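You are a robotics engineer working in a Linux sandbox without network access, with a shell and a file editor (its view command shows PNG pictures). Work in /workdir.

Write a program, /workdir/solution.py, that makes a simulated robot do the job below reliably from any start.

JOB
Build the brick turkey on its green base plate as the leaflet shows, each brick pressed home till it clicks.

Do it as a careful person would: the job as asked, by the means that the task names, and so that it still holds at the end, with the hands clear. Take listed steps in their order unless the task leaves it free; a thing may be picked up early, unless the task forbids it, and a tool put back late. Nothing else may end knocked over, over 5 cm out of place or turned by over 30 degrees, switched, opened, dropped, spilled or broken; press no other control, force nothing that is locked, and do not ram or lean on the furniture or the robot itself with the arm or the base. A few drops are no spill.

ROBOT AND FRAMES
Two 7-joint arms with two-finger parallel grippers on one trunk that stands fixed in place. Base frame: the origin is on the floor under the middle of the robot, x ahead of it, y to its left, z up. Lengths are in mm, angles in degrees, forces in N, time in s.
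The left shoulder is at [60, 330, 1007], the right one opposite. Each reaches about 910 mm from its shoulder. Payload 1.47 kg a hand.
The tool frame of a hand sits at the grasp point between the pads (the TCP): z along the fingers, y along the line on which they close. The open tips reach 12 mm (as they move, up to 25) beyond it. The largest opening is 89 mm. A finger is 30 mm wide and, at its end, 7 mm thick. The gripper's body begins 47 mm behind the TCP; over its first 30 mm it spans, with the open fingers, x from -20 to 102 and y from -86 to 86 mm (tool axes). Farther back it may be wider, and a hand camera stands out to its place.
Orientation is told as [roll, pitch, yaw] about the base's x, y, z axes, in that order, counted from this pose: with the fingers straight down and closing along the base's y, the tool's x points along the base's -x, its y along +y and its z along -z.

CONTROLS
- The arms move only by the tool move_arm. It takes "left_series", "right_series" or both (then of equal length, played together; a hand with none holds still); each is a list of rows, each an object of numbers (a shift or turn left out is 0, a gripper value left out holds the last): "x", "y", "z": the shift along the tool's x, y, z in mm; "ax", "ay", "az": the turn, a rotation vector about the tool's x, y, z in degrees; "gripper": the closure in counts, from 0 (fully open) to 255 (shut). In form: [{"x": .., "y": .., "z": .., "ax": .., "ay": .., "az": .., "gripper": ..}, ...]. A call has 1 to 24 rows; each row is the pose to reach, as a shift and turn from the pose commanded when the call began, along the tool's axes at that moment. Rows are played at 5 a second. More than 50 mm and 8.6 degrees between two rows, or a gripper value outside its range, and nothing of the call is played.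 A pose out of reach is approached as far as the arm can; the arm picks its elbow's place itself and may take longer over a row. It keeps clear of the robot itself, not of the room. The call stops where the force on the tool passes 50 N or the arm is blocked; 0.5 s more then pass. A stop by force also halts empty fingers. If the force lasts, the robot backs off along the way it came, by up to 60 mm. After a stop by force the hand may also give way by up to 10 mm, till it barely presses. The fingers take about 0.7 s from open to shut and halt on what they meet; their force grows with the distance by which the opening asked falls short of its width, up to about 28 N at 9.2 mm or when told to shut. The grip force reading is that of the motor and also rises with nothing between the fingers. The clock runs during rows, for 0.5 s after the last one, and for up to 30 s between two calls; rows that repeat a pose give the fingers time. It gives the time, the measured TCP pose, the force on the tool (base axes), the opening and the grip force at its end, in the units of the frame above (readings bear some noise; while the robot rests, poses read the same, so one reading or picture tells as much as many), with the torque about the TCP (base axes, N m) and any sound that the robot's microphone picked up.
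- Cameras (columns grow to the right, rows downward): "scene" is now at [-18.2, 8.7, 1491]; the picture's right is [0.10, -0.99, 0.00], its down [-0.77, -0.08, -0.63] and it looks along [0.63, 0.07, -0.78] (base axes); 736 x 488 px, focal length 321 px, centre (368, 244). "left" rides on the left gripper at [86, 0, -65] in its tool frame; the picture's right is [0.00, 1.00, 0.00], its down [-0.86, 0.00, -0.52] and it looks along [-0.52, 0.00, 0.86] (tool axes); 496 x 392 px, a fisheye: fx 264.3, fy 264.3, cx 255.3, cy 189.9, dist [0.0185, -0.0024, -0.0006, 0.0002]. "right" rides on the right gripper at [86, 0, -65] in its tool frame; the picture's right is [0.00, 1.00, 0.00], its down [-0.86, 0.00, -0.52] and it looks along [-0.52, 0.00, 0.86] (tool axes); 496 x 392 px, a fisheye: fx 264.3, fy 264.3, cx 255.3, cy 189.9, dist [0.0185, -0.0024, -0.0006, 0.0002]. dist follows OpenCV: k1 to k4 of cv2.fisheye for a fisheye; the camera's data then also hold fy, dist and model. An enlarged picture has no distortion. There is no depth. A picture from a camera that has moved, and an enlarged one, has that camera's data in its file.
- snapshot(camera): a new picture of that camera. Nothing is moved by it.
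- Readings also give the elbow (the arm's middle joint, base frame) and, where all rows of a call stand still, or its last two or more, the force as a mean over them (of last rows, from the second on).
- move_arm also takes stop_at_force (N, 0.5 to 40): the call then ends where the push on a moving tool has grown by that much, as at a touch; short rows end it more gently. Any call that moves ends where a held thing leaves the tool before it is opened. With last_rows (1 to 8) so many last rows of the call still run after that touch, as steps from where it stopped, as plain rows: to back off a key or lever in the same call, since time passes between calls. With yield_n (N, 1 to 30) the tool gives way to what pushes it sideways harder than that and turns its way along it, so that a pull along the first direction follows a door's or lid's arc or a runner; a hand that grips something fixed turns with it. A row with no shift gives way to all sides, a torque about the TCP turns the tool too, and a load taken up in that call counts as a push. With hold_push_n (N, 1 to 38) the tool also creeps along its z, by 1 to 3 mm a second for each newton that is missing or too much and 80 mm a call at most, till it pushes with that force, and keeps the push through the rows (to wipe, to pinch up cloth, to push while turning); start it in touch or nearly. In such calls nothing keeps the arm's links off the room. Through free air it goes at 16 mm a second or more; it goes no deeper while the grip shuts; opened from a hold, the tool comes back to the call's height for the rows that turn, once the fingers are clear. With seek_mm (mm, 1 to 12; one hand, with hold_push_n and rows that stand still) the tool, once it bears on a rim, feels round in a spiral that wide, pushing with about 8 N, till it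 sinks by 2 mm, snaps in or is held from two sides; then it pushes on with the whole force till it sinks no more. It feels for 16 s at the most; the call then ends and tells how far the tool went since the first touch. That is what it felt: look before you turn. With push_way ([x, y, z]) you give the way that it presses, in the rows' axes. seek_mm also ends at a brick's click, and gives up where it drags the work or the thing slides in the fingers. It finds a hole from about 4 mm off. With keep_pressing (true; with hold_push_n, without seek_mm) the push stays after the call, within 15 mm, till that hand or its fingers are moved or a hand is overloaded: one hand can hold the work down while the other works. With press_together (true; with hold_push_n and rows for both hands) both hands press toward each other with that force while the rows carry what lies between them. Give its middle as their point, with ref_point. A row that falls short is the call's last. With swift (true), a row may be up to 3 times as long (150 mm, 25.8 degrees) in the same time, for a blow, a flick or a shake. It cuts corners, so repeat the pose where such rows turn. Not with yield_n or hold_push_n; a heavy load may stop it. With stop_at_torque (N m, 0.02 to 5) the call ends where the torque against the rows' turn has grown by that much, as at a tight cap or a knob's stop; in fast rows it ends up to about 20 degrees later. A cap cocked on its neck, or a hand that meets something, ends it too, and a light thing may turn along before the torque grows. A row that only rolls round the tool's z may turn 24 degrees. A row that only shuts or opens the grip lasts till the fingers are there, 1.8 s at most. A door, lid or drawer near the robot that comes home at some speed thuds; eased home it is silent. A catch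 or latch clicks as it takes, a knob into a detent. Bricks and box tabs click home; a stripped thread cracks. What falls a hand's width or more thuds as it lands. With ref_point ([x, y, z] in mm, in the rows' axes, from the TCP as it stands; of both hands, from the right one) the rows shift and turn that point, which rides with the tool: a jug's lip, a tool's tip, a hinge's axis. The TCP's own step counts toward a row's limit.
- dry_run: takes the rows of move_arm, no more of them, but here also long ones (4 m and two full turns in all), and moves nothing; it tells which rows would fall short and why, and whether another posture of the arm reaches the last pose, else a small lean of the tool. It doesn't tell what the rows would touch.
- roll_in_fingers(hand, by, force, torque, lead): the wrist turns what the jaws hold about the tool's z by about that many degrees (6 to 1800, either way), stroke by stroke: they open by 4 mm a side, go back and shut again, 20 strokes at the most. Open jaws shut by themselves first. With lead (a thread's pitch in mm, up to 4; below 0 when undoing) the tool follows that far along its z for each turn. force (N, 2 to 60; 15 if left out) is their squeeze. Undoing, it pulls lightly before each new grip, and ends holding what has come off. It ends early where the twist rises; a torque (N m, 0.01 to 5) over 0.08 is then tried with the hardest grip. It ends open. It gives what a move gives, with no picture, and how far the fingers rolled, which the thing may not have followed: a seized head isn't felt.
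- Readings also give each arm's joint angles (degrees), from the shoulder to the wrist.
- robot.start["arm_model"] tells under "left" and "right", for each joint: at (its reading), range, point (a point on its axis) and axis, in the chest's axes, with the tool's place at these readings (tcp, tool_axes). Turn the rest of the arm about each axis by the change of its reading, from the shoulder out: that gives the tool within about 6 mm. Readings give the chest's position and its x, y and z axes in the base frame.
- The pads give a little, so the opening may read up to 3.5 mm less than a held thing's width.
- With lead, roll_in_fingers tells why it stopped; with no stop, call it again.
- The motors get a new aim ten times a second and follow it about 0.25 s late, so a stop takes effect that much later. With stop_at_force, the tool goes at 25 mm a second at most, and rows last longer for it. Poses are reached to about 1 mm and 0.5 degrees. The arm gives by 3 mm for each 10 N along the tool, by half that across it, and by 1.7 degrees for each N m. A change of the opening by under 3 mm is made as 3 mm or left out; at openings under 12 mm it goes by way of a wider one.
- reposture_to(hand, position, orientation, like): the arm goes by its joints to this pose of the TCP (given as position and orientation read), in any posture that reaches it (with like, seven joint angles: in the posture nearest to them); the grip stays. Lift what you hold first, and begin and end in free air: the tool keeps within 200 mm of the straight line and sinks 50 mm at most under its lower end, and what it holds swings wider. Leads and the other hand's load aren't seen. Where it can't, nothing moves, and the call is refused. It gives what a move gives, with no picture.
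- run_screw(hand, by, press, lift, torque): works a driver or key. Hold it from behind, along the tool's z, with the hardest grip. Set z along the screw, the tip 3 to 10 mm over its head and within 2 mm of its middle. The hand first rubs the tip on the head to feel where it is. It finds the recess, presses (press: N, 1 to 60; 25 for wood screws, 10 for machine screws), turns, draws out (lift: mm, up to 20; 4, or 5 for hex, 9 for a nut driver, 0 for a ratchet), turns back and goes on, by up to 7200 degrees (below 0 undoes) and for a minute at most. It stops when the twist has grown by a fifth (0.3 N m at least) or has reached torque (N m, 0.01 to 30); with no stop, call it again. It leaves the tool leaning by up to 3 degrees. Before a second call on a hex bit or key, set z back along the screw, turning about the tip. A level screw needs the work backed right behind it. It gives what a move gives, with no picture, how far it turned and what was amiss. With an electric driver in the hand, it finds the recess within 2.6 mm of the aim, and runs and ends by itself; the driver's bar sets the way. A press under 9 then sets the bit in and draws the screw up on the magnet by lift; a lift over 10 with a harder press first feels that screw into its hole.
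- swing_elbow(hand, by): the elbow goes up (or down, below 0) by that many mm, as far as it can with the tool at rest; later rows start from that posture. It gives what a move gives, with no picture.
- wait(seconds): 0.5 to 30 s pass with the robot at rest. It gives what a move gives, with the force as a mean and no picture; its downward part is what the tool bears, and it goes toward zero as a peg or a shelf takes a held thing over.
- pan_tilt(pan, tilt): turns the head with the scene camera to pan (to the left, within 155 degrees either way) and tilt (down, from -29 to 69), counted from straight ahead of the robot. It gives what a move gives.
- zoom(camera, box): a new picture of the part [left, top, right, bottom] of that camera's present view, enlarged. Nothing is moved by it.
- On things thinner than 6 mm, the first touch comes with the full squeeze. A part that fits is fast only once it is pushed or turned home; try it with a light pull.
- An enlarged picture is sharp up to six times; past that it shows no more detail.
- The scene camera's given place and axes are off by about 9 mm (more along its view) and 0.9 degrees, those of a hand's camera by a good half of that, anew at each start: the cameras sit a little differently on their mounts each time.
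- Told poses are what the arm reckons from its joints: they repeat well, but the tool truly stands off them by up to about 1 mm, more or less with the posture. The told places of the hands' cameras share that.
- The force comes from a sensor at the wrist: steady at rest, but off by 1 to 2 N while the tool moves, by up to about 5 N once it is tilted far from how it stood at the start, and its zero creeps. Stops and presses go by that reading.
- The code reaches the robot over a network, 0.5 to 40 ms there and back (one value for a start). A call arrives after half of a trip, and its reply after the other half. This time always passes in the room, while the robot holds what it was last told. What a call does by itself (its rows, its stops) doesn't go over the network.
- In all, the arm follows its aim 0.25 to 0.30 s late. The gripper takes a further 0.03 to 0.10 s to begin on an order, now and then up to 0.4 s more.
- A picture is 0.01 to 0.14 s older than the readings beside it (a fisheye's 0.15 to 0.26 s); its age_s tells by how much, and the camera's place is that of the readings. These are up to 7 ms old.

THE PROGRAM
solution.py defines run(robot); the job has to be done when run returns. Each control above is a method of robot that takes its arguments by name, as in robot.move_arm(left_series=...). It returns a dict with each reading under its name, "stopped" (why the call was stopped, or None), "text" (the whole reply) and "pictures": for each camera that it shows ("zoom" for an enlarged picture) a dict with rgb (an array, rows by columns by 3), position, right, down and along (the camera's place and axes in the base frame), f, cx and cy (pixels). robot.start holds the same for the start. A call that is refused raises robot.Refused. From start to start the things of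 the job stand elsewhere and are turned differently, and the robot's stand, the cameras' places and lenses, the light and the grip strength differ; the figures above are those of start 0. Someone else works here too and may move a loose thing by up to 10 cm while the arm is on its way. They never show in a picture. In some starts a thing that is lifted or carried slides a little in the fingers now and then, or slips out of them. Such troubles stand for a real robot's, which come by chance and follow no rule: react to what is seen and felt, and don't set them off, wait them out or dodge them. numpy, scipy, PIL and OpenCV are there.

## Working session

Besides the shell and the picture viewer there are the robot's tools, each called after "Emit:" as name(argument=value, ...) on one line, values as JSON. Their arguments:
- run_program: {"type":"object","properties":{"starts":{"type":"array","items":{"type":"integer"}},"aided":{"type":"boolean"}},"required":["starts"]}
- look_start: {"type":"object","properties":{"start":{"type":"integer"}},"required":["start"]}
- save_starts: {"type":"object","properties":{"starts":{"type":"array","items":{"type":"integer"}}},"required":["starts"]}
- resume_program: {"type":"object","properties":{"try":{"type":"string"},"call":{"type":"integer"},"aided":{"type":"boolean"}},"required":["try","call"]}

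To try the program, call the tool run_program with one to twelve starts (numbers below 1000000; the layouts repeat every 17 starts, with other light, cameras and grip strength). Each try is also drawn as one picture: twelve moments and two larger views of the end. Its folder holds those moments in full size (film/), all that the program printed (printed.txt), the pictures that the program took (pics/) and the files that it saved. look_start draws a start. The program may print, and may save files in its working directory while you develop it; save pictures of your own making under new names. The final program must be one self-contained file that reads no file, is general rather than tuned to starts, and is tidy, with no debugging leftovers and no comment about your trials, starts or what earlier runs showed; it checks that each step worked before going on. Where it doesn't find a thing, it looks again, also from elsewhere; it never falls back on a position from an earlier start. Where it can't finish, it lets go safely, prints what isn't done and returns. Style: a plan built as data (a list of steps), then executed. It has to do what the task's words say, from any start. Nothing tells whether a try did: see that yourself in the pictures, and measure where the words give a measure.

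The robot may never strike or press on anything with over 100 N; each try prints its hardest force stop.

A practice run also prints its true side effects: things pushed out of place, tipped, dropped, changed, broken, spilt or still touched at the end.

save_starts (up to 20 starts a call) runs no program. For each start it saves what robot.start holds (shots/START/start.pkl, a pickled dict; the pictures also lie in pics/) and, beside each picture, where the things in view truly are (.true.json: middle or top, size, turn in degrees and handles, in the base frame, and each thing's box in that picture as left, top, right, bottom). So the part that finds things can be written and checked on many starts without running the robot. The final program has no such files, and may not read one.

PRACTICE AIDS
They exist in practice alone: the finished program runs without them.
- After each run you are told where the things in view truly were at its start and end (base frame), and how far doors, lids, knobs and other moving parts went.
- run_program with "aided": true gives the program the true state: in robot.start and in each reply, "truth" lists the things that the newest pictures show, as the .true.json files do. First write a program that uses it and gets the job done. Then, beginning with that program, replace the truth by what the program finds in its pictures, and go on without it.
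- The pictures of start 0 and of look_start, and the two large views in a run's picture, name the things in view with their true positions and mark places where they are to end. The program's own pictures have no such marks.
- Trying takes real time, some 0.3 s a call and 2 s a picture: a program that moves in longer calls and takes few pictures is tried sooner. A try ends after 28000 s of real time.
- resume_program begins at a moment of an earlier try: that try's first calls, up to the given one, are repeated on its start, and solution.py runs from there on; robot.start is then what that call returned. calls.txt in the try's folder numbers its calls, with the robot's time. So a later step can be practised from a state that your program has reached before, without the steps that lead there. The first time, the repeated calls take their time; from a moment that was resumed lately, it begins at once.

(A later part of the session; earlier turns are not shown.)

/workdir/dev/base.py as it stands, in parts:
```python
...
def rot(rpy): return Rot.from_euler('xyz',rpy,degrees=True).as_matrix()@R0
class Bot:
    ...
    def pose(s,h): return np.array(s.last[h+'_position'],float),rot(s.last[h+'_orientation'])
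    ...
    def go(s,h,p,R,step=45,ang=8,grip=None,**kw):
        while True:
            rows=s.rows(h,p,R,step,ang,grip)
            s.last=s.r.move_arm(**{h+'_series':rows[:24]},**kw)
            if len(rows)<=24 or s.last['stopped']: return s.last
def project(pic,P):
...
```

Emit:
run_program(starts=[0], aided=true)

```text
start 0: the program ran to its end; ended at 66 s after 47 calls; force stops 0; side effects: none; picture: runs/007_start0/film.png
truly, at the start (base frame, mm): green base plate middle [669.0, 33.0, 753.0], turned -61.0 degrees; orange two-by-four building plate middle [463.0, 248.0, 753.0], turned 171.0 degrees; brown two-by-four brick middle [479.0, 48.0, 760.0], turned -170.0 degrees; brown two-by-four brick middle [654.0, -365.0, 760.0], turned 112.0 degrees; red two-by-three brick middle [670.0, -214.0, 760.0], turned 42.0 degrees; red two-by-three brick middle [702.0, 209.0, 760.0], turned -106.0 degrees; brown two-by-four brick middle [547.0, -69.0, 760.0], turned -49.0 degrees; orange two-by-four brick middle [495.0, -211.0, 760.0], turned -11.0 degrees; orange two-by-four brick middle [583.0, 275.0, 760.0], turned 108.0 degrees; yellow two-by-four brick middle [480.0, 435.0, 758.0], turned -30.0 degrees; yellow two-by-two sloped brick middle [458.0, -26.0, 760.0], turned 26.0 degrees; yellow two-by-two sloped brick middle [743.0, 275.0, 760.0], turned -7.0 degrees; red two-by-two brick middle [589.0, 468.0, 752.0], turned -26.0 degrees; yellow two-by-three building plate middle [720.0, 438.0, 751.0], turned -59.0 degrees; brown two-by-two brick middle [623.0, 172.0, 760.0], turned -18.0 degrees; black round brick middle [573.0, 176.0, 760.0], turned -92.0 degrees
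truly, at the end (base frame, mm): green base plate middle [672.0, 35.0, 753.0], turned -61.0 degrees; orange two-by-four building plate middle [463.0, 248.0, 753.0], turned 171.0 degrees; brown two-by-four brick middle [479.0, 48.0, 760.0], turned -170.0 degrees; brown two-by-four brick middle [654.0, -365.0, 760.0], turned 112.0 degrees; red two-by-three brick middle [670.0, -214.0, 760.0], turned 42.0 degrees; red two-by-three brick middle [702.0, 209.0, 760.0], turned -106.0 degrees; brown two-by-four brick middle [673.0, 34.0, 770.0], turned -61.0 degrees; orange two-by-four brick middle [495.0, -211.0, 760.0], turned -10.0 degrees; orange two-by-four brick middle [583.0, 275.0, 760.0], turned 108.0 degrees; yellow two-by-four brick middle [480.0, 435.0, 758.0], turned -30.0 degrees; yellow two-by-two sloped brick middle [458.0, -26.0, 760.0], turned 27.0 degrees; yellow two-by-two sloped brick middle [743.0, 275.0, 760.0], turned -7.0 degrees; red two-by-two brick middle [589.0, 468.0, 752.0], turned -26.0 degrees; yellow two-by-three building plate middle [720.0, 438.0, 751.0], turned -59.0 degrees; brown two-by-two brick middle [623.0, 172.0, 760.0], turned -18.0 degrees; black round brick middle [573.0, 176.0, 760.0], turned -92.0 degrees
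6.5 p=[669.3, 33.2, 790.3] o=[-0.1, 0.0, -61.0] F=[0.3, 0.2, 0.7] M=[0.0, 0.02, -0.01] w=31.6 g=27.6 stop=stopped in row 14 (right hand): the force on the tool changed by as much as was asked; the commanded pose now lies on the row's line, as far along as the tool got {'stopped in row 14 (right hand)': "the force on the tool changed by as much as was asked; the commanded pose now lies on the row's line, as far along as the tool got"}
t=58.7 p=[670.5, 33.7, 790.0] o=[0.2, 0.4, -60.9] F=[-1.5, -0.8, 9.4] M=[0.15, 0.25, 0.03] w=31.6 g=27.8 stop=None {}
t=60.9 p=[671.1, 34.1, 790.3] o=[0.3, 0.3, -61.0] F=[-4.2, -2.8, 18.1] M=[-0.01, 0.35, -0.01] w=31.6 g=28.0 stop=None {}
t=63.1 p=[672.5, 35.1, 789.9] o=[0.9, 0.1, -61.0] F=[-6.0, -3.5, 25.4] M=[-0.12, 0.27, -0.02] w=31.6 g=28.0 stop=None {}
clock: 63.1
left_position: [469.9, 339.3, 1006.2]
left_orientation: [0.0, 0.0, 0.0]
left_ft_force: [0.0, 0.5, 0.1]
left_mean force: [0.06, 0.22, 0.13]
left_moment: [-0.07, 0.0, -0.01]
left_width: 88.8
left_grasp_force: 0.1
left_joint angles: [72.6, -31.4, -61.3, 122.3, -28.2, 75.9, -157.3]
left_elbow: [65.1, 468.9, 1270.0]
right_position: [672.5, 35.1, 789.9]
right_orientation: [0.9, 0.1, -61.0]
right_ft_force: [-6.0, -3.5, 25.4]
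right_mean force: [-5.96, -3.61, 24.04]
right_moment: [-0.12, 0.27, -0.02]
right_width: 31.6
right_grasp_force: 28.0
right_joint angles: [27.0, 64.5, 8.5, 47.0, -8.2, 68.1, -85.3]
right_elbow: [312.0, -193.1, 1086.0]
right joints allow a turn about the tool's z of: [270.0, -100.0]
chest position: [-0.6, -0.1, 1007.0]
chest axes: [[1.0, 0.0, 0.0007], [0.0, 1.0, 0.0001], [-0.0007, -0.0001, 1.0]]
head pan, tilt: [5.9, 50.9]
t=64.6 p=[673.0, 35.1, 788.9] o=[0.8, 0.1, -61.0] F=[-0.2, 0.0, 0.0] M=[-0.01, -0.03, 0.0] w=57.6 g=0.1 stop=None {}
t=65.8 p=[666.0, 31.6, 858.5] o=[-0.9, -0.3, -61.0] F=[0.0, 0.3, -0.5] M=[-0.05, 0.01, -0.01] w=57.6 g=0.1 stop=None {}
[{'name': 'green base plate', 'centre': [672.0, 35.0, 753.0], 'size': [128.0, 96.0, 11.0], 'yaw': -61.0, 'tilt': 0, 'foot_top_z': [748.0, 759.0]}, {'name': 'brown two-by-four brick', 'centre': [479.0, 48.0, 760.0], 'size': [64.0, 32.0, 23.0], 'yaw': -170.0, 'tilt': 0, 'foot_top_z': [748.0, 771.0]}, {'name': 'brown two-by-four brick', 'centre': [654.0, -365.0, 760.0], 'size': [64.0, 32.0, 23.0], 'yaw': 112.0, 'tilt': 0, 'foot_top_z': [748.0, 771.0]}, {'name': 'brown two-by-four brick', 'centre': [673.0, 34.0, 770.0], 'size': [64.0, 32.0, 23.0], 'yaw': -61.0, 'tilt': 0, 'foot_top_z': [758.0, 782.0]}]
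```

```bash
cd /workdir; cat runs/007_start0/printed.txt | head -32 | cut -c1-330; ls runs/007_start0/pics | grep png
```

```text
0 t=5.0 p=[560.4, -299.8, 785.6] o=[0.0, 0.0, -0.1] F=[0.1, 0.0, 0.0] M=[0.0, 0.02, 0.0] w=88.8 g=0.1 stop=None {}
   touch t=8.4 p=[560.7, -300.3, 759.9] o=[0.0, 0.0, -0.1] F=[0.2, -0.2, 0.2] M=[0.02, 0.04, 0.0] w=88.8 g=0.0 stop=stopped in row 15 (right hand): the force on the tool changed by as much as was asked; the commanded pose now lies on the row's line, as far along as the tool got {'stopped in row 15 (right hand)': "the force on th
40 t=11.2 p=[559.1, -299.6, 785.3] o=[0.0, -0.1, 0.4] F=[0.1, 0.2, -0.1] M=[-0.03, 0.02, 0.0] w=74.8 g=0.1 stop=None {}
   touch t=14.3 p=[560.6, -300.1, 765.1] o=[0.0, -0.1, -0.1] F=[0.1, 0.0, 0.5] M=[0.0, 0.04, 0.0] w=74.8 g=0.1 stop=stopped in row 13 (right hand): the force on the tool changed by as much as was asked; the commanded pose now lies on the row's line, as far along as the tool got {'stopped in row 13 (right hand)': "the force on th
70 t=17.1 p=[559.4, -299.8, 784.6] o=[0.0, -0.1, -0.1] F=[0.2, -0.3, -0.1] M=[0.05, 0.03, -0.01] w=64.8 g=0.0 stop=None {}
   touch t=19.8 p=[559.6, -300.5, 767.7] o=[0.0, 0.0, -0.1] F=[0.0, 0.1, 0.7] M=[-0.04, 0.03, 0.0] w=65.2 g=0.0 stop=stopped in row 11 (right hand): the force on the tool changed by as much as was asked; the commanded pose now lies on the row's line, as far along as the tool got {'stopped in row 11 (right hand)': "the force on t
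110 t=22.6 p=[560.1, -299.1, 785.3] o=[0.0, 0.0, 0.4] F=[0.0, 0.1, -0.1] M=[-0.01, -0.01, 0.0] w=49.9 g=0.1 stop=None {}
   touch t=25.1 p=[560.4, -300.0, 770.8] o=[0.0, 0.0, -0.1] F=[0.2, 0.1, 0.4] M=[-0.01, 0.03, 0.0] w=49.9 g=0.0 stop=stopped in row 10 (right hand): the force on the tool changed by as much as was asked; the commanded pose now lies on the row's line, as far along as the tool got {'stopped in row 10 (right hand)': "the force on t
140 t=27.2 p=[560.0, -300.0, 784.5] o=[0.0, 0.0, -0.1] F=[-0.1, 0.1, 0.1] M=[-0.01, -0.01, 0.0] w=40.0 g=0.0 stop=None {}
   touch t=29.5 p=[559.5, -299.9, 772.1] o=[0.0, 0.0, -0.1] F=[0.2, 0.1, 0.3] M=[-0.03, -0.01, -0.01] w=40.4 g=0.1 stop=stopped in row 9 (right hand): the force on the tool changed by as much as was asked; the commanded pose now lies on the row's line, as far along as the tool got {'stopped in row 9 (right hand)': "the force on 
165 t=32.3 p=[560.2, -300.1, 784.8] o=[0.0, 0.1, 0.4] F=[0.4, 0.0, -0.1] M=[0.0, 0.06, -0.01] w=31.2 g=0.1 stop=None {}
   touch t=34.5 p=[560.4, -300.3, 772.6] o=[0.0, 0.0, 0.3] F=[0.1, 0.1, 0.5] M=[-0.02, -0.02, 0.0] w=31.2 g=0.1 stop=stopped in row 8 (right hand): the force on the tool changed by as much as was asked; the commanded pose now lies on the row's line, as far along as the tool got {'stopped in row 8 (right hand)': "the force on the
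200 t=36.6 p=[559.5, -299.4, 784.5] o=[0.0, 0.0, -0.2] F=[0.0, -0.2, 0.1] M=[0.03, 0.01, 0.0] w=19.2 g=0.1 stop=None {}
   touch t=38.8 p=[559.8, -299.8, 772.9] o=[0.0, 0.0, -0.2] F=[0.1, 0.2, 0.5] M=[-0.03, 0.04, -0.01] w=19.2 g=0.1 stop=stopped in row 8 (right hand): the force on the tool changed by as much as was asked; the commanded pose now lies on the row's line, as far along as the tool got {'stopped in row 8 (right hand)': "the force on t
255 t=41.6 p=[560.4, -299.5, 784.8] o=[0.0, 0.1, 0.3] F=[-0.1, -0.1, 0.0] M=[0.01, 0.0, 0.0] w=0.0 g=22.5 stop=None {}
   touch t=43.9 p=[560.0, -300.2, 772.2] o=[0.0, 0.1, -0.1] F=[0.2, 0.1, 0.6] M=[-0.01, 0.0, -0.02] w=0.0 g=21.9 stop=stopped in row 9 (right hand): the force on the tool changed by as much as was asked; the commanded pose now lies on the row's line, as far along as the tool got {'stopped in row 9 (right hand)': "the force on th
real 56.647844076156616
real 2 pics 2.459237575531006
t=48.5 p=[546.6, -68.1, 779.4] o=[0.2, 0.2, -49.0] F=[0.2, 0.4, 0.1] M=[-0.04, 0.03, 0.0] w=57.1 g=0.1 stop=None {}
t=49.8 p=[546.2, -68.5, 779.7] o=[0.1, 0.3, -49.0] F=[0.2, -0.1, 0.2] M=[0.03, 0.04, 0.0] w=31.6 g=28.1 stop=None {}
t=50.8 p=[546.9, -68.8, 849.7] o=[0.2, -0.3, -49.0] F=[0.2, -0.3, -0.1] M=[0.03, 0.03, -0.01] w=31.6 g=28.1 stop=None {}
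t=53.2 p=[669.0, 32.5, 799.1] o=[0.0, 0.4, -61.5] F=[0.1, 0.1, -0.2] M=[-0.01, 0.01, -0.01] w=31.6 g=28.1 stop=None {}
t=56.5 p=[669.3, 33.2, 790.3] o=[-0.1, 0.0, -61.0] F=[0.3, 0.2, 0.7] M=[0.0, 0.02, -0.01] w=31.6 g=27.6 stop=stopped in row 14 (right hand): the force on the tool changed by as much as was asked; the commanded pose now lies on the row's line, as far along as the tool got {'stopped in row 14 (right hand)': "the force on the tool 
t=58.7 p=[670.5, 33.7, 790.0] o=[0.2, 0.4, -60.9] F=[-1.5, -0.8, 9.4] M=[0.15, 0.25, 0.03] w=31.6 g=27.8 stop=None {}
t=60.9 p=[671.1, 34.1, 790.3] o=[0.3, 0.3, -61.0] F=[-4.2, -2.8, 18.1] M=[-0.01, 0.35, -0.01] w=31.6 g=28.0 stop=None {}
t=63.1 p=[672.5, 35.1, 789.9] o=[0.9, 0.1, -61.0] F=[-6.0, -3.5, 25.4] M=[-0.12, 0.27, -0.02] w=31.6 g=28.0 stop=None {}
clock: 63.1
left_position: [469.9, 339.3, 1006.2]
left_orientation: [0.0, 0.0, 0.0]
left_ft_force: [0.0, 0.5, 0.1]
left_mean force: [0.06, 0.22, 0.13]
left_moment: [-0.07, 0.0, -0.01]
000_left.png
000_right.png
000_scene.png
035_right.png
036_zoom.png
038_right.png
042_right.png
043_zoom.png
046_right.png
047_zoom.png
054_zoom.png
057_right.png
```

```bash
cd /workdir; cat > dev/mont.py <<'EOF'
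import sys,cv2,numpy as np,glob
def mont(fs,out='pics/a.png',cols=4,size=496):
    ims=[]
    for f in fs:
        i=cv2.imread(f) if isinstance(f,str) else f
        s=size/max(i.shape[:2]); i=cv2.resize(i,None,fx=s,fy=s,interpolation=cv2.INTER_AREA if s<1 else cv2.INTER_CUBIC)
        c=np.zeros((size,size,3),np.uint8); c[:i.shape[0],:i.shape[1]]=i[:size,:size]
        if isinstance(f,str): cv2.putText(c,f.split('/')[-1][:-4],(4,16),0,0.55,(255,255,0),1)
        ims.append(c)
    while len(ims)%cols and len(ims)>cols: ims.append(np.zeros_like(ims[0]))
    cv2.imwrite(out,np.vstack([np.hstack(ims[i:i+cols]) for i in range(0,len(ims),cols)]))
if __name__=='__main__':
    run=sys.argv[1]; d=glob.glob(f'runs/{int(run):03d}_*')[0]
    fs=[glob.glob(f'{d}/pics/{int(n):03d}_*.png')[0] for n in sys.argv[2:]]
    mont(fs)
EOF
python3 dev/mont.py 7 35 36 38 42 43 46 47 54; cat runs/007_start0/pics/057_right.json; echo; cat runs/007_start0/pics/054_zoom.json; tail -14 runs/007_start0/calls.txt
```

```text
{"position": [625.3, 108.0, 922.9], "right": [0.8751, 0.4837, -0.0148], "down": [0.4198, -0.7435, 0.5205], "along": [0.2408, -0.4618, -0.8537], "f": 264.3, "cx": 255.3, "cy": 189.9, "fy": 264.3, "dist": [0.0185, -0.0024, -0.0006, 0.0002], "model": "fisheye", "age_s": 0.192}
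{"position": [630.1, 110.3, 854.8], "right": [0.8752, 0.4835, 0.0154], "down": [0.4076, -0.7541, 0.5151], "along": [0.2607, -0.4446, -0.857], "f": 525.3, "cx": 248.7, "cy": 45.2, "age_s": 0.219}34 50.8 s snapshot
35 50.8 s zoom
36 52.2 s move_arm
37 53.2 s move_arm
38 53.2 s snapshot
39 53.3 s zoom
40 56.5 s move_arm
41 58.7 s move_arm
42 60.9 s move_arm
43 63.1 s move_arm
44 63.1 s zoom
45 64.6 s move_arm
46 65.8 s move_arm
47 65.8 s snapshot
```

View /workdir/pics/a.png

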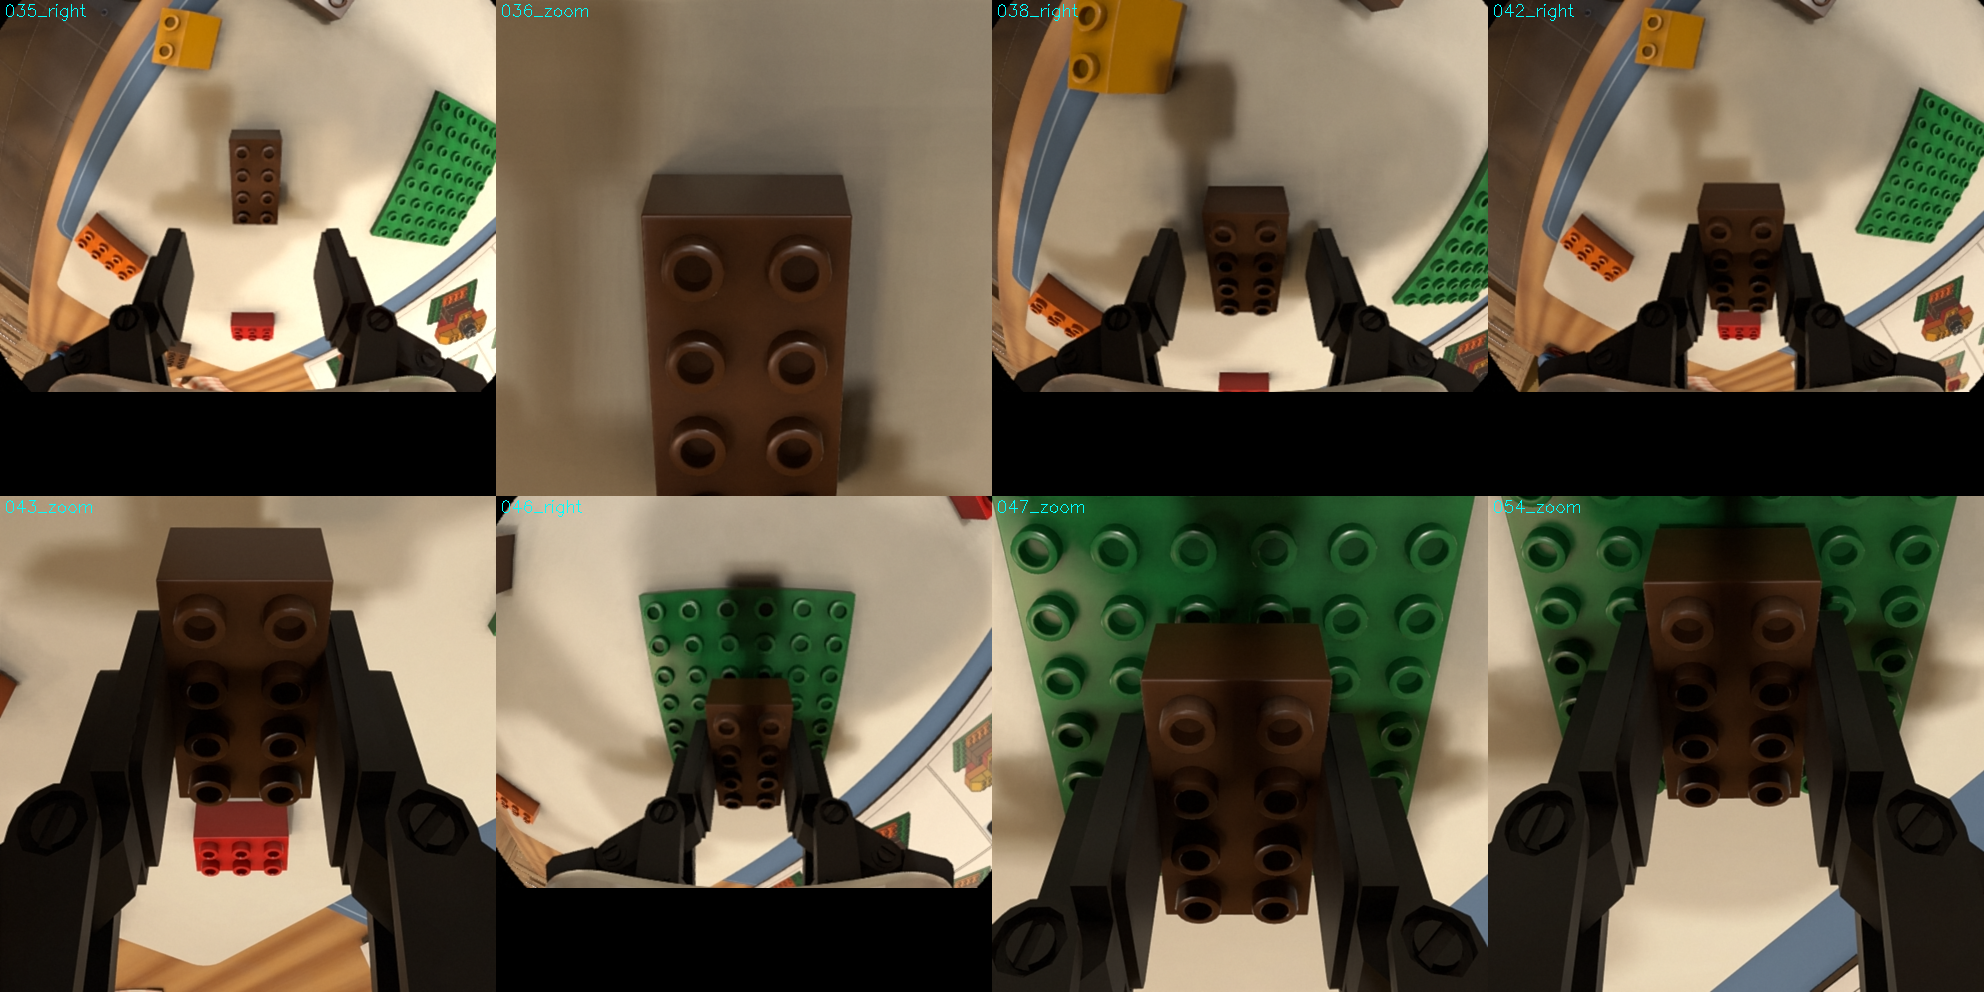

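```bash
cd /workdir; cat >> dev/base.py <<'EOF'
def short(r,h):
    ex={k:v for k,v in r.items() if not k.startswith(('left','right','chest','head','stopped')) and k not in('text','truth','pictures','clock')}
    return f"t={r['clock']} p={r[h+'_position']} o={r[h+'_orientation']} F={r[h+'_ft_force']} M={r[h+'_moment']} w={r[h+'_width']} g={r[h+'_grasp_force']} stop={(r['stopped'] or '')[:90]} {ex or ''}"
EOF
cat dev/base.py > solution.py; cat >> solution.py <<'EOF'
def run(robot):
    b=Bot(robot); h='right'
    def P(tag,r): b.last=r; print(tag,short(r,h)); return r
    R=rot([0,0,110-180])
    b.go(h,[482,-150,850],R,grip=90)
    for i in range(4): P('fix',b.go(h,[482,-150,850],R))
    print(b.last['right_joint angles'])
    for i in range(6): P('x+.2',robot.move_arm(right_series=[dict(x=0.2)]))
    for i in range(6): P('x-.2',robot.move_arm(right_series=[dict(x=-0.2)]))
    for i in range(4): P('az+.2',robot.move_arm(right_series=[dict(az=0.2)]))
    P('wait',robot.wait(seconds=1))
    for i in range(3): P('still',robot.move_arm(right_series=[dict(x=0)]))
    for i in range(5): P('z+2',robot.move_arm(right_series=[dict(z=2)]))
    P('down',b.go(h,[482,-150,779],R))
    P('fix',b.go(h,[482,-150,779],R))
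    P('shut',robot.move_arm(right_series=[dict(gripper=255)]))
    P('up',b.go(h,[482,-150,830],R))
    R=rot([0,0,-172])
    P('over',b.go(h,[516,-42,830],R))
    P('over',b.go(h,[516,-42,796],R))
    for i in range(2): P('fix',b.go(h,[516,-42,796],R))
    robot.zoom(camera=h,box=[155,130,355,330])
    P('touch',b.go(h,[516,-42,780],R,step=1,stop_at_force=3))
    r=P('seek',robot.move_arm(right_series=[dict(z=0)]*8,hold_push_n=20,seek_mm=3))
    print(r['text'][:600])
    robot.zoom(camera=h,box=[155,130,355,330])
    P('open',robot.move_arm(right_series=[dict(gripper=90)]))
    P('up',b.go(h,[516,-42,850],R))
    r=robot.snapshot(camera=h)
    print([t for t in r['truth'] if 'brown two-by-four' in t['name'] or 'green' in t['name']])
EOF
```

```text
(no output)
```

Emit:
run_program(starts=[5], aided=true)

```text
start 5: the program ran to its end; ended at 55 s after 45 calls; force stops 0; side effects: none; picture: runs/008_start5/film.png
truly, at the start (base frame, mm): green base plate middle [516.0, -42.0, 753.0], turned -172.0 degrees; orange two-by-four building plate middle [626.0, 266.0, 753.0], turned 42.0 degrees; brown two-by-four brick middle [360.0, -195.0, 760.0], turned 29.0 degrees; brown two-by-four brick middle [417.0, -423.0, 760.0], turned -22.0 degrees; red two-by-three brick middle [499.0, -272.0, 760.0], turned -113.0 degrees; red two-by-three brick middle [362.0, 163.0, 760.0], turned 101.0 degrees; brown two-by-four brick middle [482.0, -150.0, 760.0], turned 110.0 degrees; orange two-by-four brick middle [375.0, -285.0, 760.0], turned -106.0 degrees; orange two-by-four brick middle [457.0, 208.0, 760.0], turned 88.0 degrees; yellow two-by-four brick middle [394.0, 350.0, 760.0], turned 89.0 degrees; yellow two-by-two sloped brick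 middle [346.0, 14.0, 760.0], turned 124.0 degrees; yellow two-by-two sloped brick middle [626.0, 160.0, 760.0], turned -81.0 degrees; red two-by-two brick middle [532.0, 352.0, 760.0], turned 10.0 degrees; yellow two-by-three building plate middle [522.0, 448.0, 745.0], turned -146.0 degrees; brown two-by-two brick middle [484.0, 98.0, 760.0], turned 90.0 degrees; black round brick middle [433.0, 81.0, 760.0], turned -75.0 degrees
truly, at the end (base frame, mm): green base plate middle [514.0, -41.0, 753.0], turned -173.0 degrees; orange two-by-four building plate middle [626.0, 266.0, 753.0], turned 42.0 degrees; brown two-by-four brick middle [360.0, -195.0, 760.0], turned 29.0 degrees; brown two-by-four brick middle [417.0, -423.0, 760.0], turned -22.0 degrees; red two-by-three brick middle [499.0, -272.0, 760.0], turned -113.0 degrees; red two-by-three brick middle [362.0, 163.0, 760.0], turned 101.0 degrees; brown two-by-four brick middle [514.0, -41.0, 769.0], turned 7.0 degrees; orange two-by-four brick middle [375.0, -285.0, 760.0], turned -106.0 degrees; orange two-by-four brick middle [457.0, 208.0, 760.0], turned 88.0 degrees; yellow two-by-four brick middle [394.0, 350.0, 760.0], turned 89.0 degrees; yellow two-by-two sloped brick middle [346.0, 14.0, 760.0], turned 124.0 degrees; yellow two-by-two sloped brick middle [626.0, 160.0, 760.0], turned -81.0 degrees; red two-by-two brick middle [532.0, 352.0, 760.0], turned 10.0 degrees; yellow two-by-three building plate middle [522.0, 448.0, 745.0], turned -146.0 degrees; brown two-by-two brick middle [484.0, 98.0, 760.0], turned 90.0 degrees; black round brick middle [433.0, 81.0, 760.0], turned -75.0 degrees
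69.7] F=[0.0, 0.3, -0.1] M=[-0.04, 0.0, 0.0] w=31.6 g=26.4 stop= 
up t=28.1 p=[481.3, -150.1, 830.3] o=[0.1, 0.3, -70.2] F=[0.1, 0.4, -0.5] M=[-0.05, 0.02, 0.01] w=31.6 g=27.2 stop= 
over t=31.3 p=[516.6, -41.7, 830.1] o=[0.3, 0.0, -172.2] F=[0.0, 0.0, -0.5] M=[-0.01, 0.0, 0.01] w=31.6 g=27.5 stop= 
over t=32.0 p=[516.2, -41.1, 796.5] o=[-0.1, 0.3, -171.6] F=[-0.2, 0.1, 0.2] M=[-0.01, -0.03, 0.01] w=31.6 g=26.4 stop= 
fix t=32.7 p=[515.9, -42.7, 795.5] o=[-0.2, -0.2, -172.1] F=[-0.2, 0.0, -0.1] M=[0.01, -0.03, 0.01] w=31.6 g=26.9 stop= 
fix t=33.5 p=[515.7, -41.5, 795.8] o=[0.5, 0.2, -172.1] F=[0.1, 0.1, -0.1] M=[-0.03, 0.0, 0.0] w=31.6 g=26.8 stop= 
touch t=36.0 p=[515.8, -41.8, 789.2] o=[-0.1, 0.2, -172.1] F=[0.1, 0.4, 0.1] M=[-0.05, 0.01, 0.01] w=31.6 g=26.3 stop=stopped in row 10 (right hand): the force on the tool changed by as much as was asked; the 
seek t=53.1 p=[513.5, -41.1, 788.3] o=[-0.2, 0.5, -173.1] F=[0.9, -0.9, 6.5] M=[-0.09, -0.23, -0.02] w=31.6 g=27.0 stop= {'the right tool went since the first touch': [-3.1, -0.1, -0.8]}
clock: 53.1
left_position: [405.2, 222.9, 1090.3]
left_orientation: [0.0, 0.0, 0.0]
left_ft_force: [0.1, -0.2, -0.1]
left_mean force: [0.19, -0.12, -0.2]
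left_moment: [0.03, 0.01, 0.01]
left_width: 88.8
left_grasp_force: 0.1
left_joint angles: [36.5, -23.4, -15.1, 118.6, -6.0, 84.1, -156.8]
left_elbow: [11.9, 381.8, 1296.0]
right_position: [513.5, -41.1, 788.3]
right_orientation: [-0.2, 0.5, -173.1]
right_ft_force: [0.9, -0.9, 6.5]
right_mean force: [0.01, 0.07, 7.66]
right_moment: [-0.09, -0.23, -0.02]
right_width: 31.6
right_grasp_force: 27.0
right_joint angles: [3.7, 30.8, 30.9, 112.1, -23.
open t=54.5 p=[513.4, -41.0, 788.3] o=[-0.2, 0.5, -173.1] F=[0.0, 0.3, -0.2] M=[-0.04, -0.01, 0.01] w=57.6 g=0.0 stop= 
up t=55.4 p=[513.6, -43.0, 843.9] o=[0.2, -0.6, -171.0] F=[0.1, -0.1, -0.7] M=[0.0, 0.01, 0.01] w=57.6 g=0.0 stop= 
[{'name': 'green base plate', 'centre': [514.0, -41.0, 753.0], 'size': [128.0, 96.0, 11.0], 'yaw': -173.0, 'tilt': 0, 'foot_top_z': [748.0, 759.0]}, {'name': 'brown two-by-four brick', 'centre': [360.0, -195.0, 760.0], 'size': [64.0, 32.0, 23.0], 'yaw': 29.0, 'tilt': 0, 'foot_top_z': [748.0, 771.0]}, {'name': 'brown two-by-four brick', 'centre': [417.0, -423.0, 760.0], 'size': [64.0, 32.0, 23.0], 'yaw': -22.0, 'tilt': 0, 'foot_top_z': [748.0, 771.0]}, {'name': 'brown two-by-four brick', 'centre': [514.0, -41.0, 769.0], 'size': [64.0, 32.0, 23.0], 'yaw': 7.0, 'tilt': 1, 'foot_top_z': [757.0, 781.0]}]
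```

```bash
cd /workdir; cat runs/008_start5/printed.txt | head -42 | cut -c1-400
```

```text
fix t=3.1 p=[481.7, -150.3, 850.5] o=[-0.1, -0.2, -69.8] F=[-0.2, 0.2, -0.2] M=[-0.03, -0.03, 0.0] w=58.0 g=0.0 stop= 
fix t=3.8 p=[482.1, -149.6, 849.7] o=[0.1, 0.3, -70.4] F=[0.1, 0.2, 0.3] M=[-0.02, 0.01, 0.01] w=58.0 g=0.2 stop= 
fix t=4.5 p=[482.0, -150.1, 850.2] o=[0.1, 0.3, -69.9] F=[0.2, -0.1, -0.2] M=[0.01, 0.02, 0.0] w=58.0 g=0.0 stop= 
fix t=5.3 p=[482.1, -150.1, 850.2] o=[-0.1, -0.2, -69.9] F=[0.0, 0.3, 0.0] M=[-0.04, 0.0, 0.0] w=58.0 g=0.1 stop= 
[-40.1, 17.5, 65.0, 127.9, -22.1, 46.8, -70.7]
x+.2 t=6.0 p=[482.1, -150.1, 850.2] o=[-0.1, -0.2, -69.9] F=[0.0, 0.1, -0.2] M=[-0.01, 0.0, 0.0] w=58.0 g=0.1 stop= 
x+.2 t=6.7 p=[482.1, -150.1, 850.2] o=[-0.1, -0.2, -69.9] F=[0.1, 0.2, 0.0] M=[-0.02, 0.02, 0.01] w=58.0 g=0.0 stop= 
x+.2 t=7.5 p=[482.1, -150.1, 850.2] o=[-0.1, -0.2, -69.9] F=[0.0, 0.3, 0.0] M=[-0.04, -0.01, 0.0] w=58.0 g=0.0 stop= 
x+.2 t=8.2 p=[482.1, -150.1, 850.2] o=[-0.1, -0.2, -69.9] F=[-0.1, 0.2, -0.1] M=[-0.03, -0.01, 0.01] w=58.0 g=0.1 stop= 
x+.2 t=8.9 p=[482.4, -149.0, 850.3] o=[-0.1, -0.2, -69.9] F=[0.0, 0.3, -0.1] M=[-0.04, 0.0, 0.01] w=58.0 g=0.0 stop= 
x+.2 t=9.6 p=[482.4, -149.1, 850.3] o=[-0.1, -0.2, -69.9] F=[-0.2, 0.1, 0.0] M=[-0.02, -0.03, 0.0] w=58.0 g=0.1 stop= 
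x-.2 t=10.4 p=[482.4, -149.1, 850.3] o=[-0.1, -0.2, -69.9] F=[0.1, 0.1, -0.1] M=[-0.02, 0.01, 0.01] w=58.0 g=0.1 stop= 
x-.2 t=11.1 p=[482.4, -149.1, 850.3] o=[-0.1, -0.2, -69.9] F=[-0.1, 0.2, -0.2] M=[-0.03, -0.02, 0.01] w=58.0 g=0.1 stop= 
x-.2 t=11.8 p=[482.2, -150.1, 850.3] o=[-0.1, -0.2, -69.9] F=[0.0, 0.2, 0.0] M=[-0.02, -0.01, 0.01] w=58.0 g=0.1 stop= 
x-.2 t=12.6 p=[482.0, -150.0, 850.2] o=[-0.1, -0.2, -69.9] F=[0.2, 0.0, 0.1] M=[0.0, 0.04, 0.01] w=58.0 g=0.0 stop= 
x-.2 t=13.3 p=[482.0, -150.0, 850.2] o=[-0.1, -0.2, -69.9] F=[0.1, 0.1, 0.0] M=[-0.01, 0.01, 0.01] w=58.0 g=0.1 stop= 
x-.2 t=14.0 p=[482.0, -149.9, 850.2] o=[-0.1, -0.2, -69.9] F=[0.1, 0.2, 0.0] M=[-0.03, 0.01, 0.0] w=58.0 g=0.1 stop= 
az+.2 t=14.8 p=[482.0, -150.0, 850.2] o=[-0.1, -0.2, -69.9] F=[0.0, 0.1, 0.0] M=[-0.01, 0.0, 0.0] w=58.0 g=0.2 stop= 
az+.2 t=15.5 p=[482.5, -150.3, 850.3] o=[0.3, -0.3, -70.3] F=[0.2, -0.2, -0.1] M=[0.02, 0.02, 0.0] w=58.0 g=0.1 stop= 
az+.2 t=16.2 p=[482.3, -150.0, 850.2] o=[0.2, -0.3, -70.2] F=[-0.1, 0.2, -0.2] M=[-0.03, -0.01, 0.0] w=58.0 g=0.1 stop= 
az+.2 t=16.9 p=[482.3, -149.9, 850.3] o=[0.2, -0.3, -70.7] F=[0.0, 0.2, 0.1] M=[-0.03, 0.0, 0.0] w=58.0 g=0.0 stop= 
wait t=18.4 p=[482.3, -150.0, 850.2] o=[0.2, -0.3, -70.7] F=[0.1, 0.1, 0.0] M=[-0.02, 0.03, 0.0] w=58.0 g=0.1 stop= 
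still t=19.2 p=[482.3, -150.0, 850.3] o=[0.2, -0.3, -70.7] F=[0.1, 0.1, 0.0] M=[-0.02, 0.02, 0.0] w=58.0 g=0.0 stop= 
still t=19.9 p=[482.3, -150.0, 850.3] o=[0.2, -0.3, -70.7] F=[-0.1, 0.2, -0.1] M=[-0.04, -0.01, 0.0] w=58.0 g=0.1 stop= 
still t=20.6 p=[482.3, -150.0, 850.3] o=[0.2, -0.3, -70.7] F=[0.1, 0.0, -0.2] M=[0.01, 0.02, 0.0] w=58.0 g=0.1 stop= 
z+2 t=21.4 p=[482.5, -149.9, 847.9] o=[0.2, -0.3, -70.7] F=[0.0, 0.2, -0.1] M=[-0.02, 0.0, 0.01] w=58.0 g=0.1 stop= 
z+2 t=22.1 p=[482.4, -149.9, 845.9] o=[0.2, -0.3, -70.7] F=[0.0, 0.4, -0.3] M=[-0.06, -0.01, 0.01] w=58.0 g=0.0 stop= 
z+2 t=22.8 p=[482.3, -150.1, 843.9] o=[0.2, -0.3, -70.7] F=[-0.2, 0.1, -0.1] M=[-0.01, -0.02, 0.0] w=58.0 g=0.2 stop= 
z+2 t=23.6 p=[482.2, -150.1, 841.7] o=[0.2, -0.3, -70.7] F=[0.0, 0.2, 0.1] M=[-0.03, -0.01, 0.0] w=58.0 g=0.0 stop= 
z+2 t=24.3 p=[482.2, -150.1, 840.3] o=[0.2, -0.3, -70.7] F=[-0.1, 0.2, -0.1] M=[-0.02, -0.02, 0.01] w=58.0 g=0.1 stop= 
down t=25.2 p=[482.2, -150.0, 778.0] o=[-0.2, 0.0, -70.1] F=[-0.2, 0.2, 0.0] M=[-0.04, -0.02, 0.01] w=58.0 g=0.1 stop= 
fix t=25.9 p=[482.0, -150.6, 779.3] o=[-0.1, -0.1, -70.2] F=[-0.1, 0.4, -0.2] M=[-0.05, -0.01, 0.0] w=58.0 g=0.1 stop= 
shut t=27.1 p=[482.0, -150.6, 779.3] o=[-0.1, -0.1, -69.7] F=[0.0, 0.3, -0.1] M=[-0.04, 0.0, 0.0] w=31.6 g=26.4 stop= 
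up t=28.1 p=[481.3, -150.1, 830.3] o=[0.1, 0.3, -70.2] F=[0.1, 0.4, -0.5] M=[-0.05, 0.02, 0.01] w=31.6 g=27.2 stop= 
over t=31.3 p=[516.6, -41.7, 830.1] o=[0.3, 0.0, -172.2] F=[0.0, 0.0, -0.5] M=[-0.01, 0.0, 0.01] w=31.6 g=27.5 stop= 
over t=32.0 p=[516.2, -41.1, 796.5] o=[-0.1, 0.3, -171.6] F=[-0.2, 0.1, 0.2] M=[-0.01, -0.03, 0.01] w=31.6 g=26.4 stop= 
fix t=32.7 p=[515.9, -42.7, 795.5] o=[-0.2, -0.2, -172.1] F=[-0.2, 0.0, -0.1] M=[0.01, -0.03, 0.01] w=31.6 g=26.9 stop= 
fix t=33.5 p=[515.7, -41.5, 795.8] o=[0.5, 0.2, -172.1] F=[0.1, 0.1, -0.1] M=[-0.03, 0.0, 0.0] w=31.6 g=26.8 stop= 
touch t=36.0 p=[515.8, -41.8, 789.2] o=[-0.1, 0.2, -172.1] F=[0.1, 0.4, 0.1] M=[-0.05, 0.01, 0.01] w=31.6 g=26.3 stop=stopped in row 10 (right hand): the force on the tool changed by as much as was asked; the 
seek t=53.1 p=[513.5, -41.1, 788.3] o=[-0.2, 0.5, -173.1] F=[0.9, -0.9, 6.5] M=[-0.09, -0.23, -0.02] w=31.6 g=27.0 stop= {'the right tool went since the first touch': [-3.1, -0.1, -0.8]}
clock: 53.1
left_position: [405.2, 222.9, 1090.3]
```

```bash
cd /workdir; tail -9 runs/008_start5/calls.txt; cat dev/base.py > solution.py; cat >> solution.py <<'EOF'
def run(robot):
    b=Bot(robot); h='right'
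    def P(tag,r): b.last=r; print(tag,short(r,h)); return r
    P('start',robot.start)
    for i in range(12):
        r=P('z',robot.move_arm(right_series=[dict(z=1.3)]))
        if r['right_ft_force'][2]>42: break
    P('back',robot.move_arm(right_series=[dict(z=-8)]))
    robot.zoom(camera=h,box=[155,130,355,330])
    P('open',robot.move_arm(right_series=[dict(gripper=90)]))
    P('up',b.go(h,[516,-42,850],rot([0,0,-172])))
    r=robot.snapshot(camera=h)
    print([t for t in r['truth'] if t['centre'][2]>762 or 'green' in t['name']])
EOF
```

```text
37 32.7 s move_arm
38 33.5 s move_arm
39 33.5 s zoom
40 36.0 s move_arm
41 53.1 s move_arm
42 53.1 s zoom
43 54.5 s move_arm
44 55.4 s move_arm
45 55.4 s snapshot
```

Emit:
resume_program(try="008_start5", call=40, aided=true)

```text
start 5: the program ran to its end; ended at 48 s after 17 calls; force stops 0; side effects: none; picture: runs/009_start5/film.png
truly, at the start (base frame, mm): green base plate middle [516.0, -42.0, 753.0], turned -172.0 degrees; orange two-by-four building plate middle [626.0, 266.0, 753.0], turned 42.0 degrees; brown two-by-four brick middle [360.0, -195.0, 760.0], turned 29.0 degrees; brown two-by-four brick middle [417.0, -423.0, 760.0], turned -22.0 degrees; red two-by-three brick middle [499.0, -272.0, 760.0], turned -113.0 degrees; red two-by-three brick middle [362.0, 163.0, 760.0], turned 101.0 degrees; brown two-by-four brick middle [482.0, -150.0, 760.0], turned 110.0 degrees; orange two-by-four brick middle [375.0, -285.0, 760.0], turned -106.0 degrees; orange two-by-four brick middle [457.0, 208.0, 760.0], turned 88.0 degrees; yellow two-by-four brick middle [394.0, 350.0, 760.0], turned 89.0 degrees; yellow two-by-two sloped brick middle [346.0, 14.0, 760.0], turned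 124.0 degrees; yellow two-by-two sloped brick middle [626.0, 160.0, 760.0], turned -81.0 degrees; red two-by-two brick middle [532.0, 352.0, 760.0], turned 10.0 degrees; yellow two-by-three building plate middle [522.0, 448.0, 745.0], turned -146.0 degrees; brown two-by-two brick middle [484.0, 98.0, 760.0], turned 90.0 degrees; black round brick middle [433.0, 81.0, 760.0], turned -75.0 degrees
truly, at the end (base frame, mm): green base plate middle [518.0, -41.0, 753.0], turned -172.0 degrees; orange two-by-four building plate middle [626.0, 266.0, 753.0], turned 42.0 degrees; brown two-by-four brick middle [360.0, -195.0, 760.0], turned 29.0 degrees; brown two-by-four brick middle [417.0, -423.0, 760.0], turned -22.0 degrees; red two-by-three brick middle [499.0, -272.0, 760.0], turned -113.0 degrees; red two-by-three brick middle [362.0, 163.0, 760.0], turned 101.0 degrees; brown two-by-four brick middle [518.0, -41.0, 766.0], turned 8.0 degrees; orange two-by-four brick middle [375.0, -285.0, 760.0], turned -106.0 degrees; orange two-by-four brick middle [458.0, 208.0, 760.0], turned 88.0 degrees; yellow two-by-four brick middle [394.0, 350.0, 760.0], turned 89.0 degrees; yellow two-by-two sloped brick middle [346.0, 14.0, 760.0], turned 124.0 degrees; yellow two-by-two sloped brick middle [626.0, 160.0, 760.0], turned -81.0 degrees; red two-by-two brick middle [532.0, 352.0, 760.0], turned 10.0 degrees; yellow two-by-three building plate middle [522.0, 448.0, 745.0], turned -146.0 degrees; brown two-by-two brick middle [485.0, 98.0, 760.0], turned 90.0 degrees; black round brick middle [433.0, 81.0, 760.0], turned -75.0 degrees
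7, -291.5, 225.2], [542.9, -254.0, 128.2]], 'axis': [[0.0, 0.0, 1.0], [0.9292, 0.3695, 0.0], [0.1635, -0.4113, 0.8967], [-0.3167, 0.839, 0.4425], [0.8295, 0.4713, -0.2998], [-0.4942, 0.8693, -0.0008], [0.0007, -0.0005, -1.0]], 'slides': [False, False, False, False, False, False, False], 'tcp': [543.0, -254.0, -21.6], 'tool_axes': [[-1.0, 0.0001, -0.0007], [0.0001, 1.0, -0.0005], [0.0007, -0.0005, -1.0]]}}}
z t=36.7 p=[516.0, -41.6, 789.4] o=[-0.1, 0.3, -172.1] F=[-0.2, 0.0, 2.2] M=[-0.07, 0.06, 0.0] w=31.6 g=26.6 stop= 
z t=37.4 p=[516.0, -41.5, 789.4] o=[0.0, 0.2, -172.1] F=[-1.0, -0.6, 4.4] M=[-0.09, 0.07, 0.02] w=31.6 g=27.0 stop= 
z t=38.1 p=[516.6, -41.2, 789.1] o=[0.0, 0.3, -172.1] F=[-1.7, -1.2, 7.8] M=[-0.11, 0.12, 0.01] w=31.6 g=27.7 stop= 
z t=38.9 p=[516.7, -41.1, 789.1] o=[-0.1, 0.3, -172.1] F=[-2.6, -0.9, 9.4] M=[-0.11, 0.11, 0.02] w=31.6 g=26.6 stop= 
z t=39.6 p=[516.8, -41.1, 788.9] o=[-0.1, 0.2, -172.1] F=[-2.1, -1.3, 11.1] M=[-0.09, 0.07, 0.02] w=31.6 g=26.5 stop= 
z t=40.3 p=[516.9, -41.1, 788.9] o=[-0.2, 0.1, -172.1] F=[-3.2, -2.2, 13.5] M=[-0.1, 0.09, 0.03] w=31.6 g=27.3 stop= 
z t=41.1 p=[517.0, -41.0, 788.8] o=[-0.2, 0.1, -172.1] F=[-3.8, -2.6, 15.1] M=[-0.13, 0.11, 0.01] w=31.6 g=27.4 stop= 
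z t=41.8 p=[517.3, -40.6, 788.6] o=[-0.2, 0.1, -172.1] F=[-4.3, -3.3, 18.4] M=[-0.16, 0.2, 0.0] w=31.6 g=26.7 stop= 
z t=42.5 p=[517.5, -40.5, 788.4] o=[-0.2, 0.1, -172.0] F=[-5.2, -2.8, 19.8] M=[-0.15, 0.15, -0.01] w=31.6 g=27.1 stop= 
z t=43.2 p=[517.6, -40.4, 785.7] o=[-0.3, 0.3, -172.1] F=[-2.8, -1.9, 16.9] M=[-0.13, 0.14, 0.0] w=31.6 g=27.0 stop= {'heard': 'click'}
z t=44.0 p=[517.7, -40.4, 785.7] o=[-0.2, 0.2, -172.1] F=[-3.9, -2.8, 19.5] M=[-0.16, 0.16, -0.01] w=31.6 g=27.3 stop= 
z t=44.7 p=[517.8, -40.3, 785.6] o=[-0.2, 0.2, -172.1] F=[-4.7, -3.3, 21.3] M=[-0.17, 0.16, 0.0] w=31.6 g=26.5 stop= 
back t=45.4 p=[517.4, -40.6, 785.6] o=[-0.2, 0.2, -172.0] F=[1.3, 1.4, 5.8] M=[-0.14, 0.0, 0.01] w=31.6 g=26.8 stop= 
open t=46.8 p=[517.2, -41.0, 785.7] o=[-0.2, 0.2, -172.0] F=[-0.1, 0.4, 0.0] M=[-0.07, -0.03, 0.0] w=57.6 g=0.0 stop= 
up t=47.9 p=[514.9, -42.6, 846.3] o=[0.2, -0.3, -172.1] F=[-0.1, 0.2, -0.1] M=[-0.03, -0.02, 0.0] w=57.6 g=0.1 stop= 
[{'name': 'green base plate', 'centre': [518.0, -41.0, 753.0], 'size': [128.0, 96.0, 11.0], 'yaw': -172.0, 'tilt': 0, 'foot_top_z': [748.0, 759.0]}, {'name': 'brown two-by-four brick', 'centre': [518.0, -41.0, 766.0], 'size': [64.0, 32.0, 23.0], 'yaw': 8.0, 'tilt': 0, 'foot_top_z': [754.0, 778.0]}]
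```

```bash
cd /workdir
cat dev/base.py > solution.py; cat >> solution.py <<'EOF'
def run(robot):
    b=Bot(robot); h='right'
    def P(tag,r): b.last=r; print(tag,short(r,h),r[h+'_joint angles']); return r
    def zoom_at(p,rad):
        pos,R=b.pose(h)
        cam=dict(robot.start['pictures'][h]); cam['position']=pos+R@np.array([86,0,-65.]); cam['right']=R@np.array([0,1.,0]); cam['down']=R@np.array([-.856,0,-.517]); cam['along']=R@np.array([-.517,0,.856])
        u,v=project(cam,np.array(p,float))[0]; s=264*rad/np.linalg.norm(cam['position']-p)
        robot.zoom(camera=h,box=[max(0,u-s),max(0,v-s),min(496,u+s),min(392,v+s)])
    def look(p,yaw,dist,off,rad,pitch=0):
        R=rot([0,0,yaw])@Rot.from_euler('y',pitch,degrees=True).as_matrix()
        t=np.array(p)+R@np.array([-off,0,-dist])
        P('look',b.go(h,t,R)); zoom_at(p,rad)
    b.go('left',[300,480,1000],rot([0,0,30]))
    base=[516,-42,756]
    look(base,-10,110,20,85)
    look(base,-90,110,20,85)
    look(base,-170,110,20,85)
    look(base,-250,110,20,85)
    look(base,-250,170,-10,85)
    look(base,-170,90,60,85)
    look([346,14,760],-236,70,40,30)
    look([346,14,760],-146,70,0,30)
    look([433,81,760],-100,70,40,30)
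    look([433,81,760],-75,70,0,30)
    look([482,-150,760],-70,70,40,42)
    look([482,-150,760],-160,70,0,42)
    R=rot([0,0,-82])
    P('over',b.go(h,[516,-42,830],R,grip=20))
    P('over',b.go(h,[516,-42,785],R))
    P('touch',b.go(h,[516,-42,765],R,step=2,stop_at_force=3))
    rows=b.rows(h,np.array([586,-42,b.pose(h)[0][2]]),rot([0,0,-125]),step=6,ang=4)
    P('press',robot.move_arm(right_series=[dict(z=0)]*6,hold_push_n=8))
    P('drag',robot.move_arm(right_series=rows,hold_push_n=8))
    P('up',robot.move_arm(right_series=[dict(z=-30),dict(z=-60)]))
    r=robot.snapshot(camera=h)
    print([t for t in r['truth'] if 'green' in t['name']])
EOF
```

```text
(no output)
```

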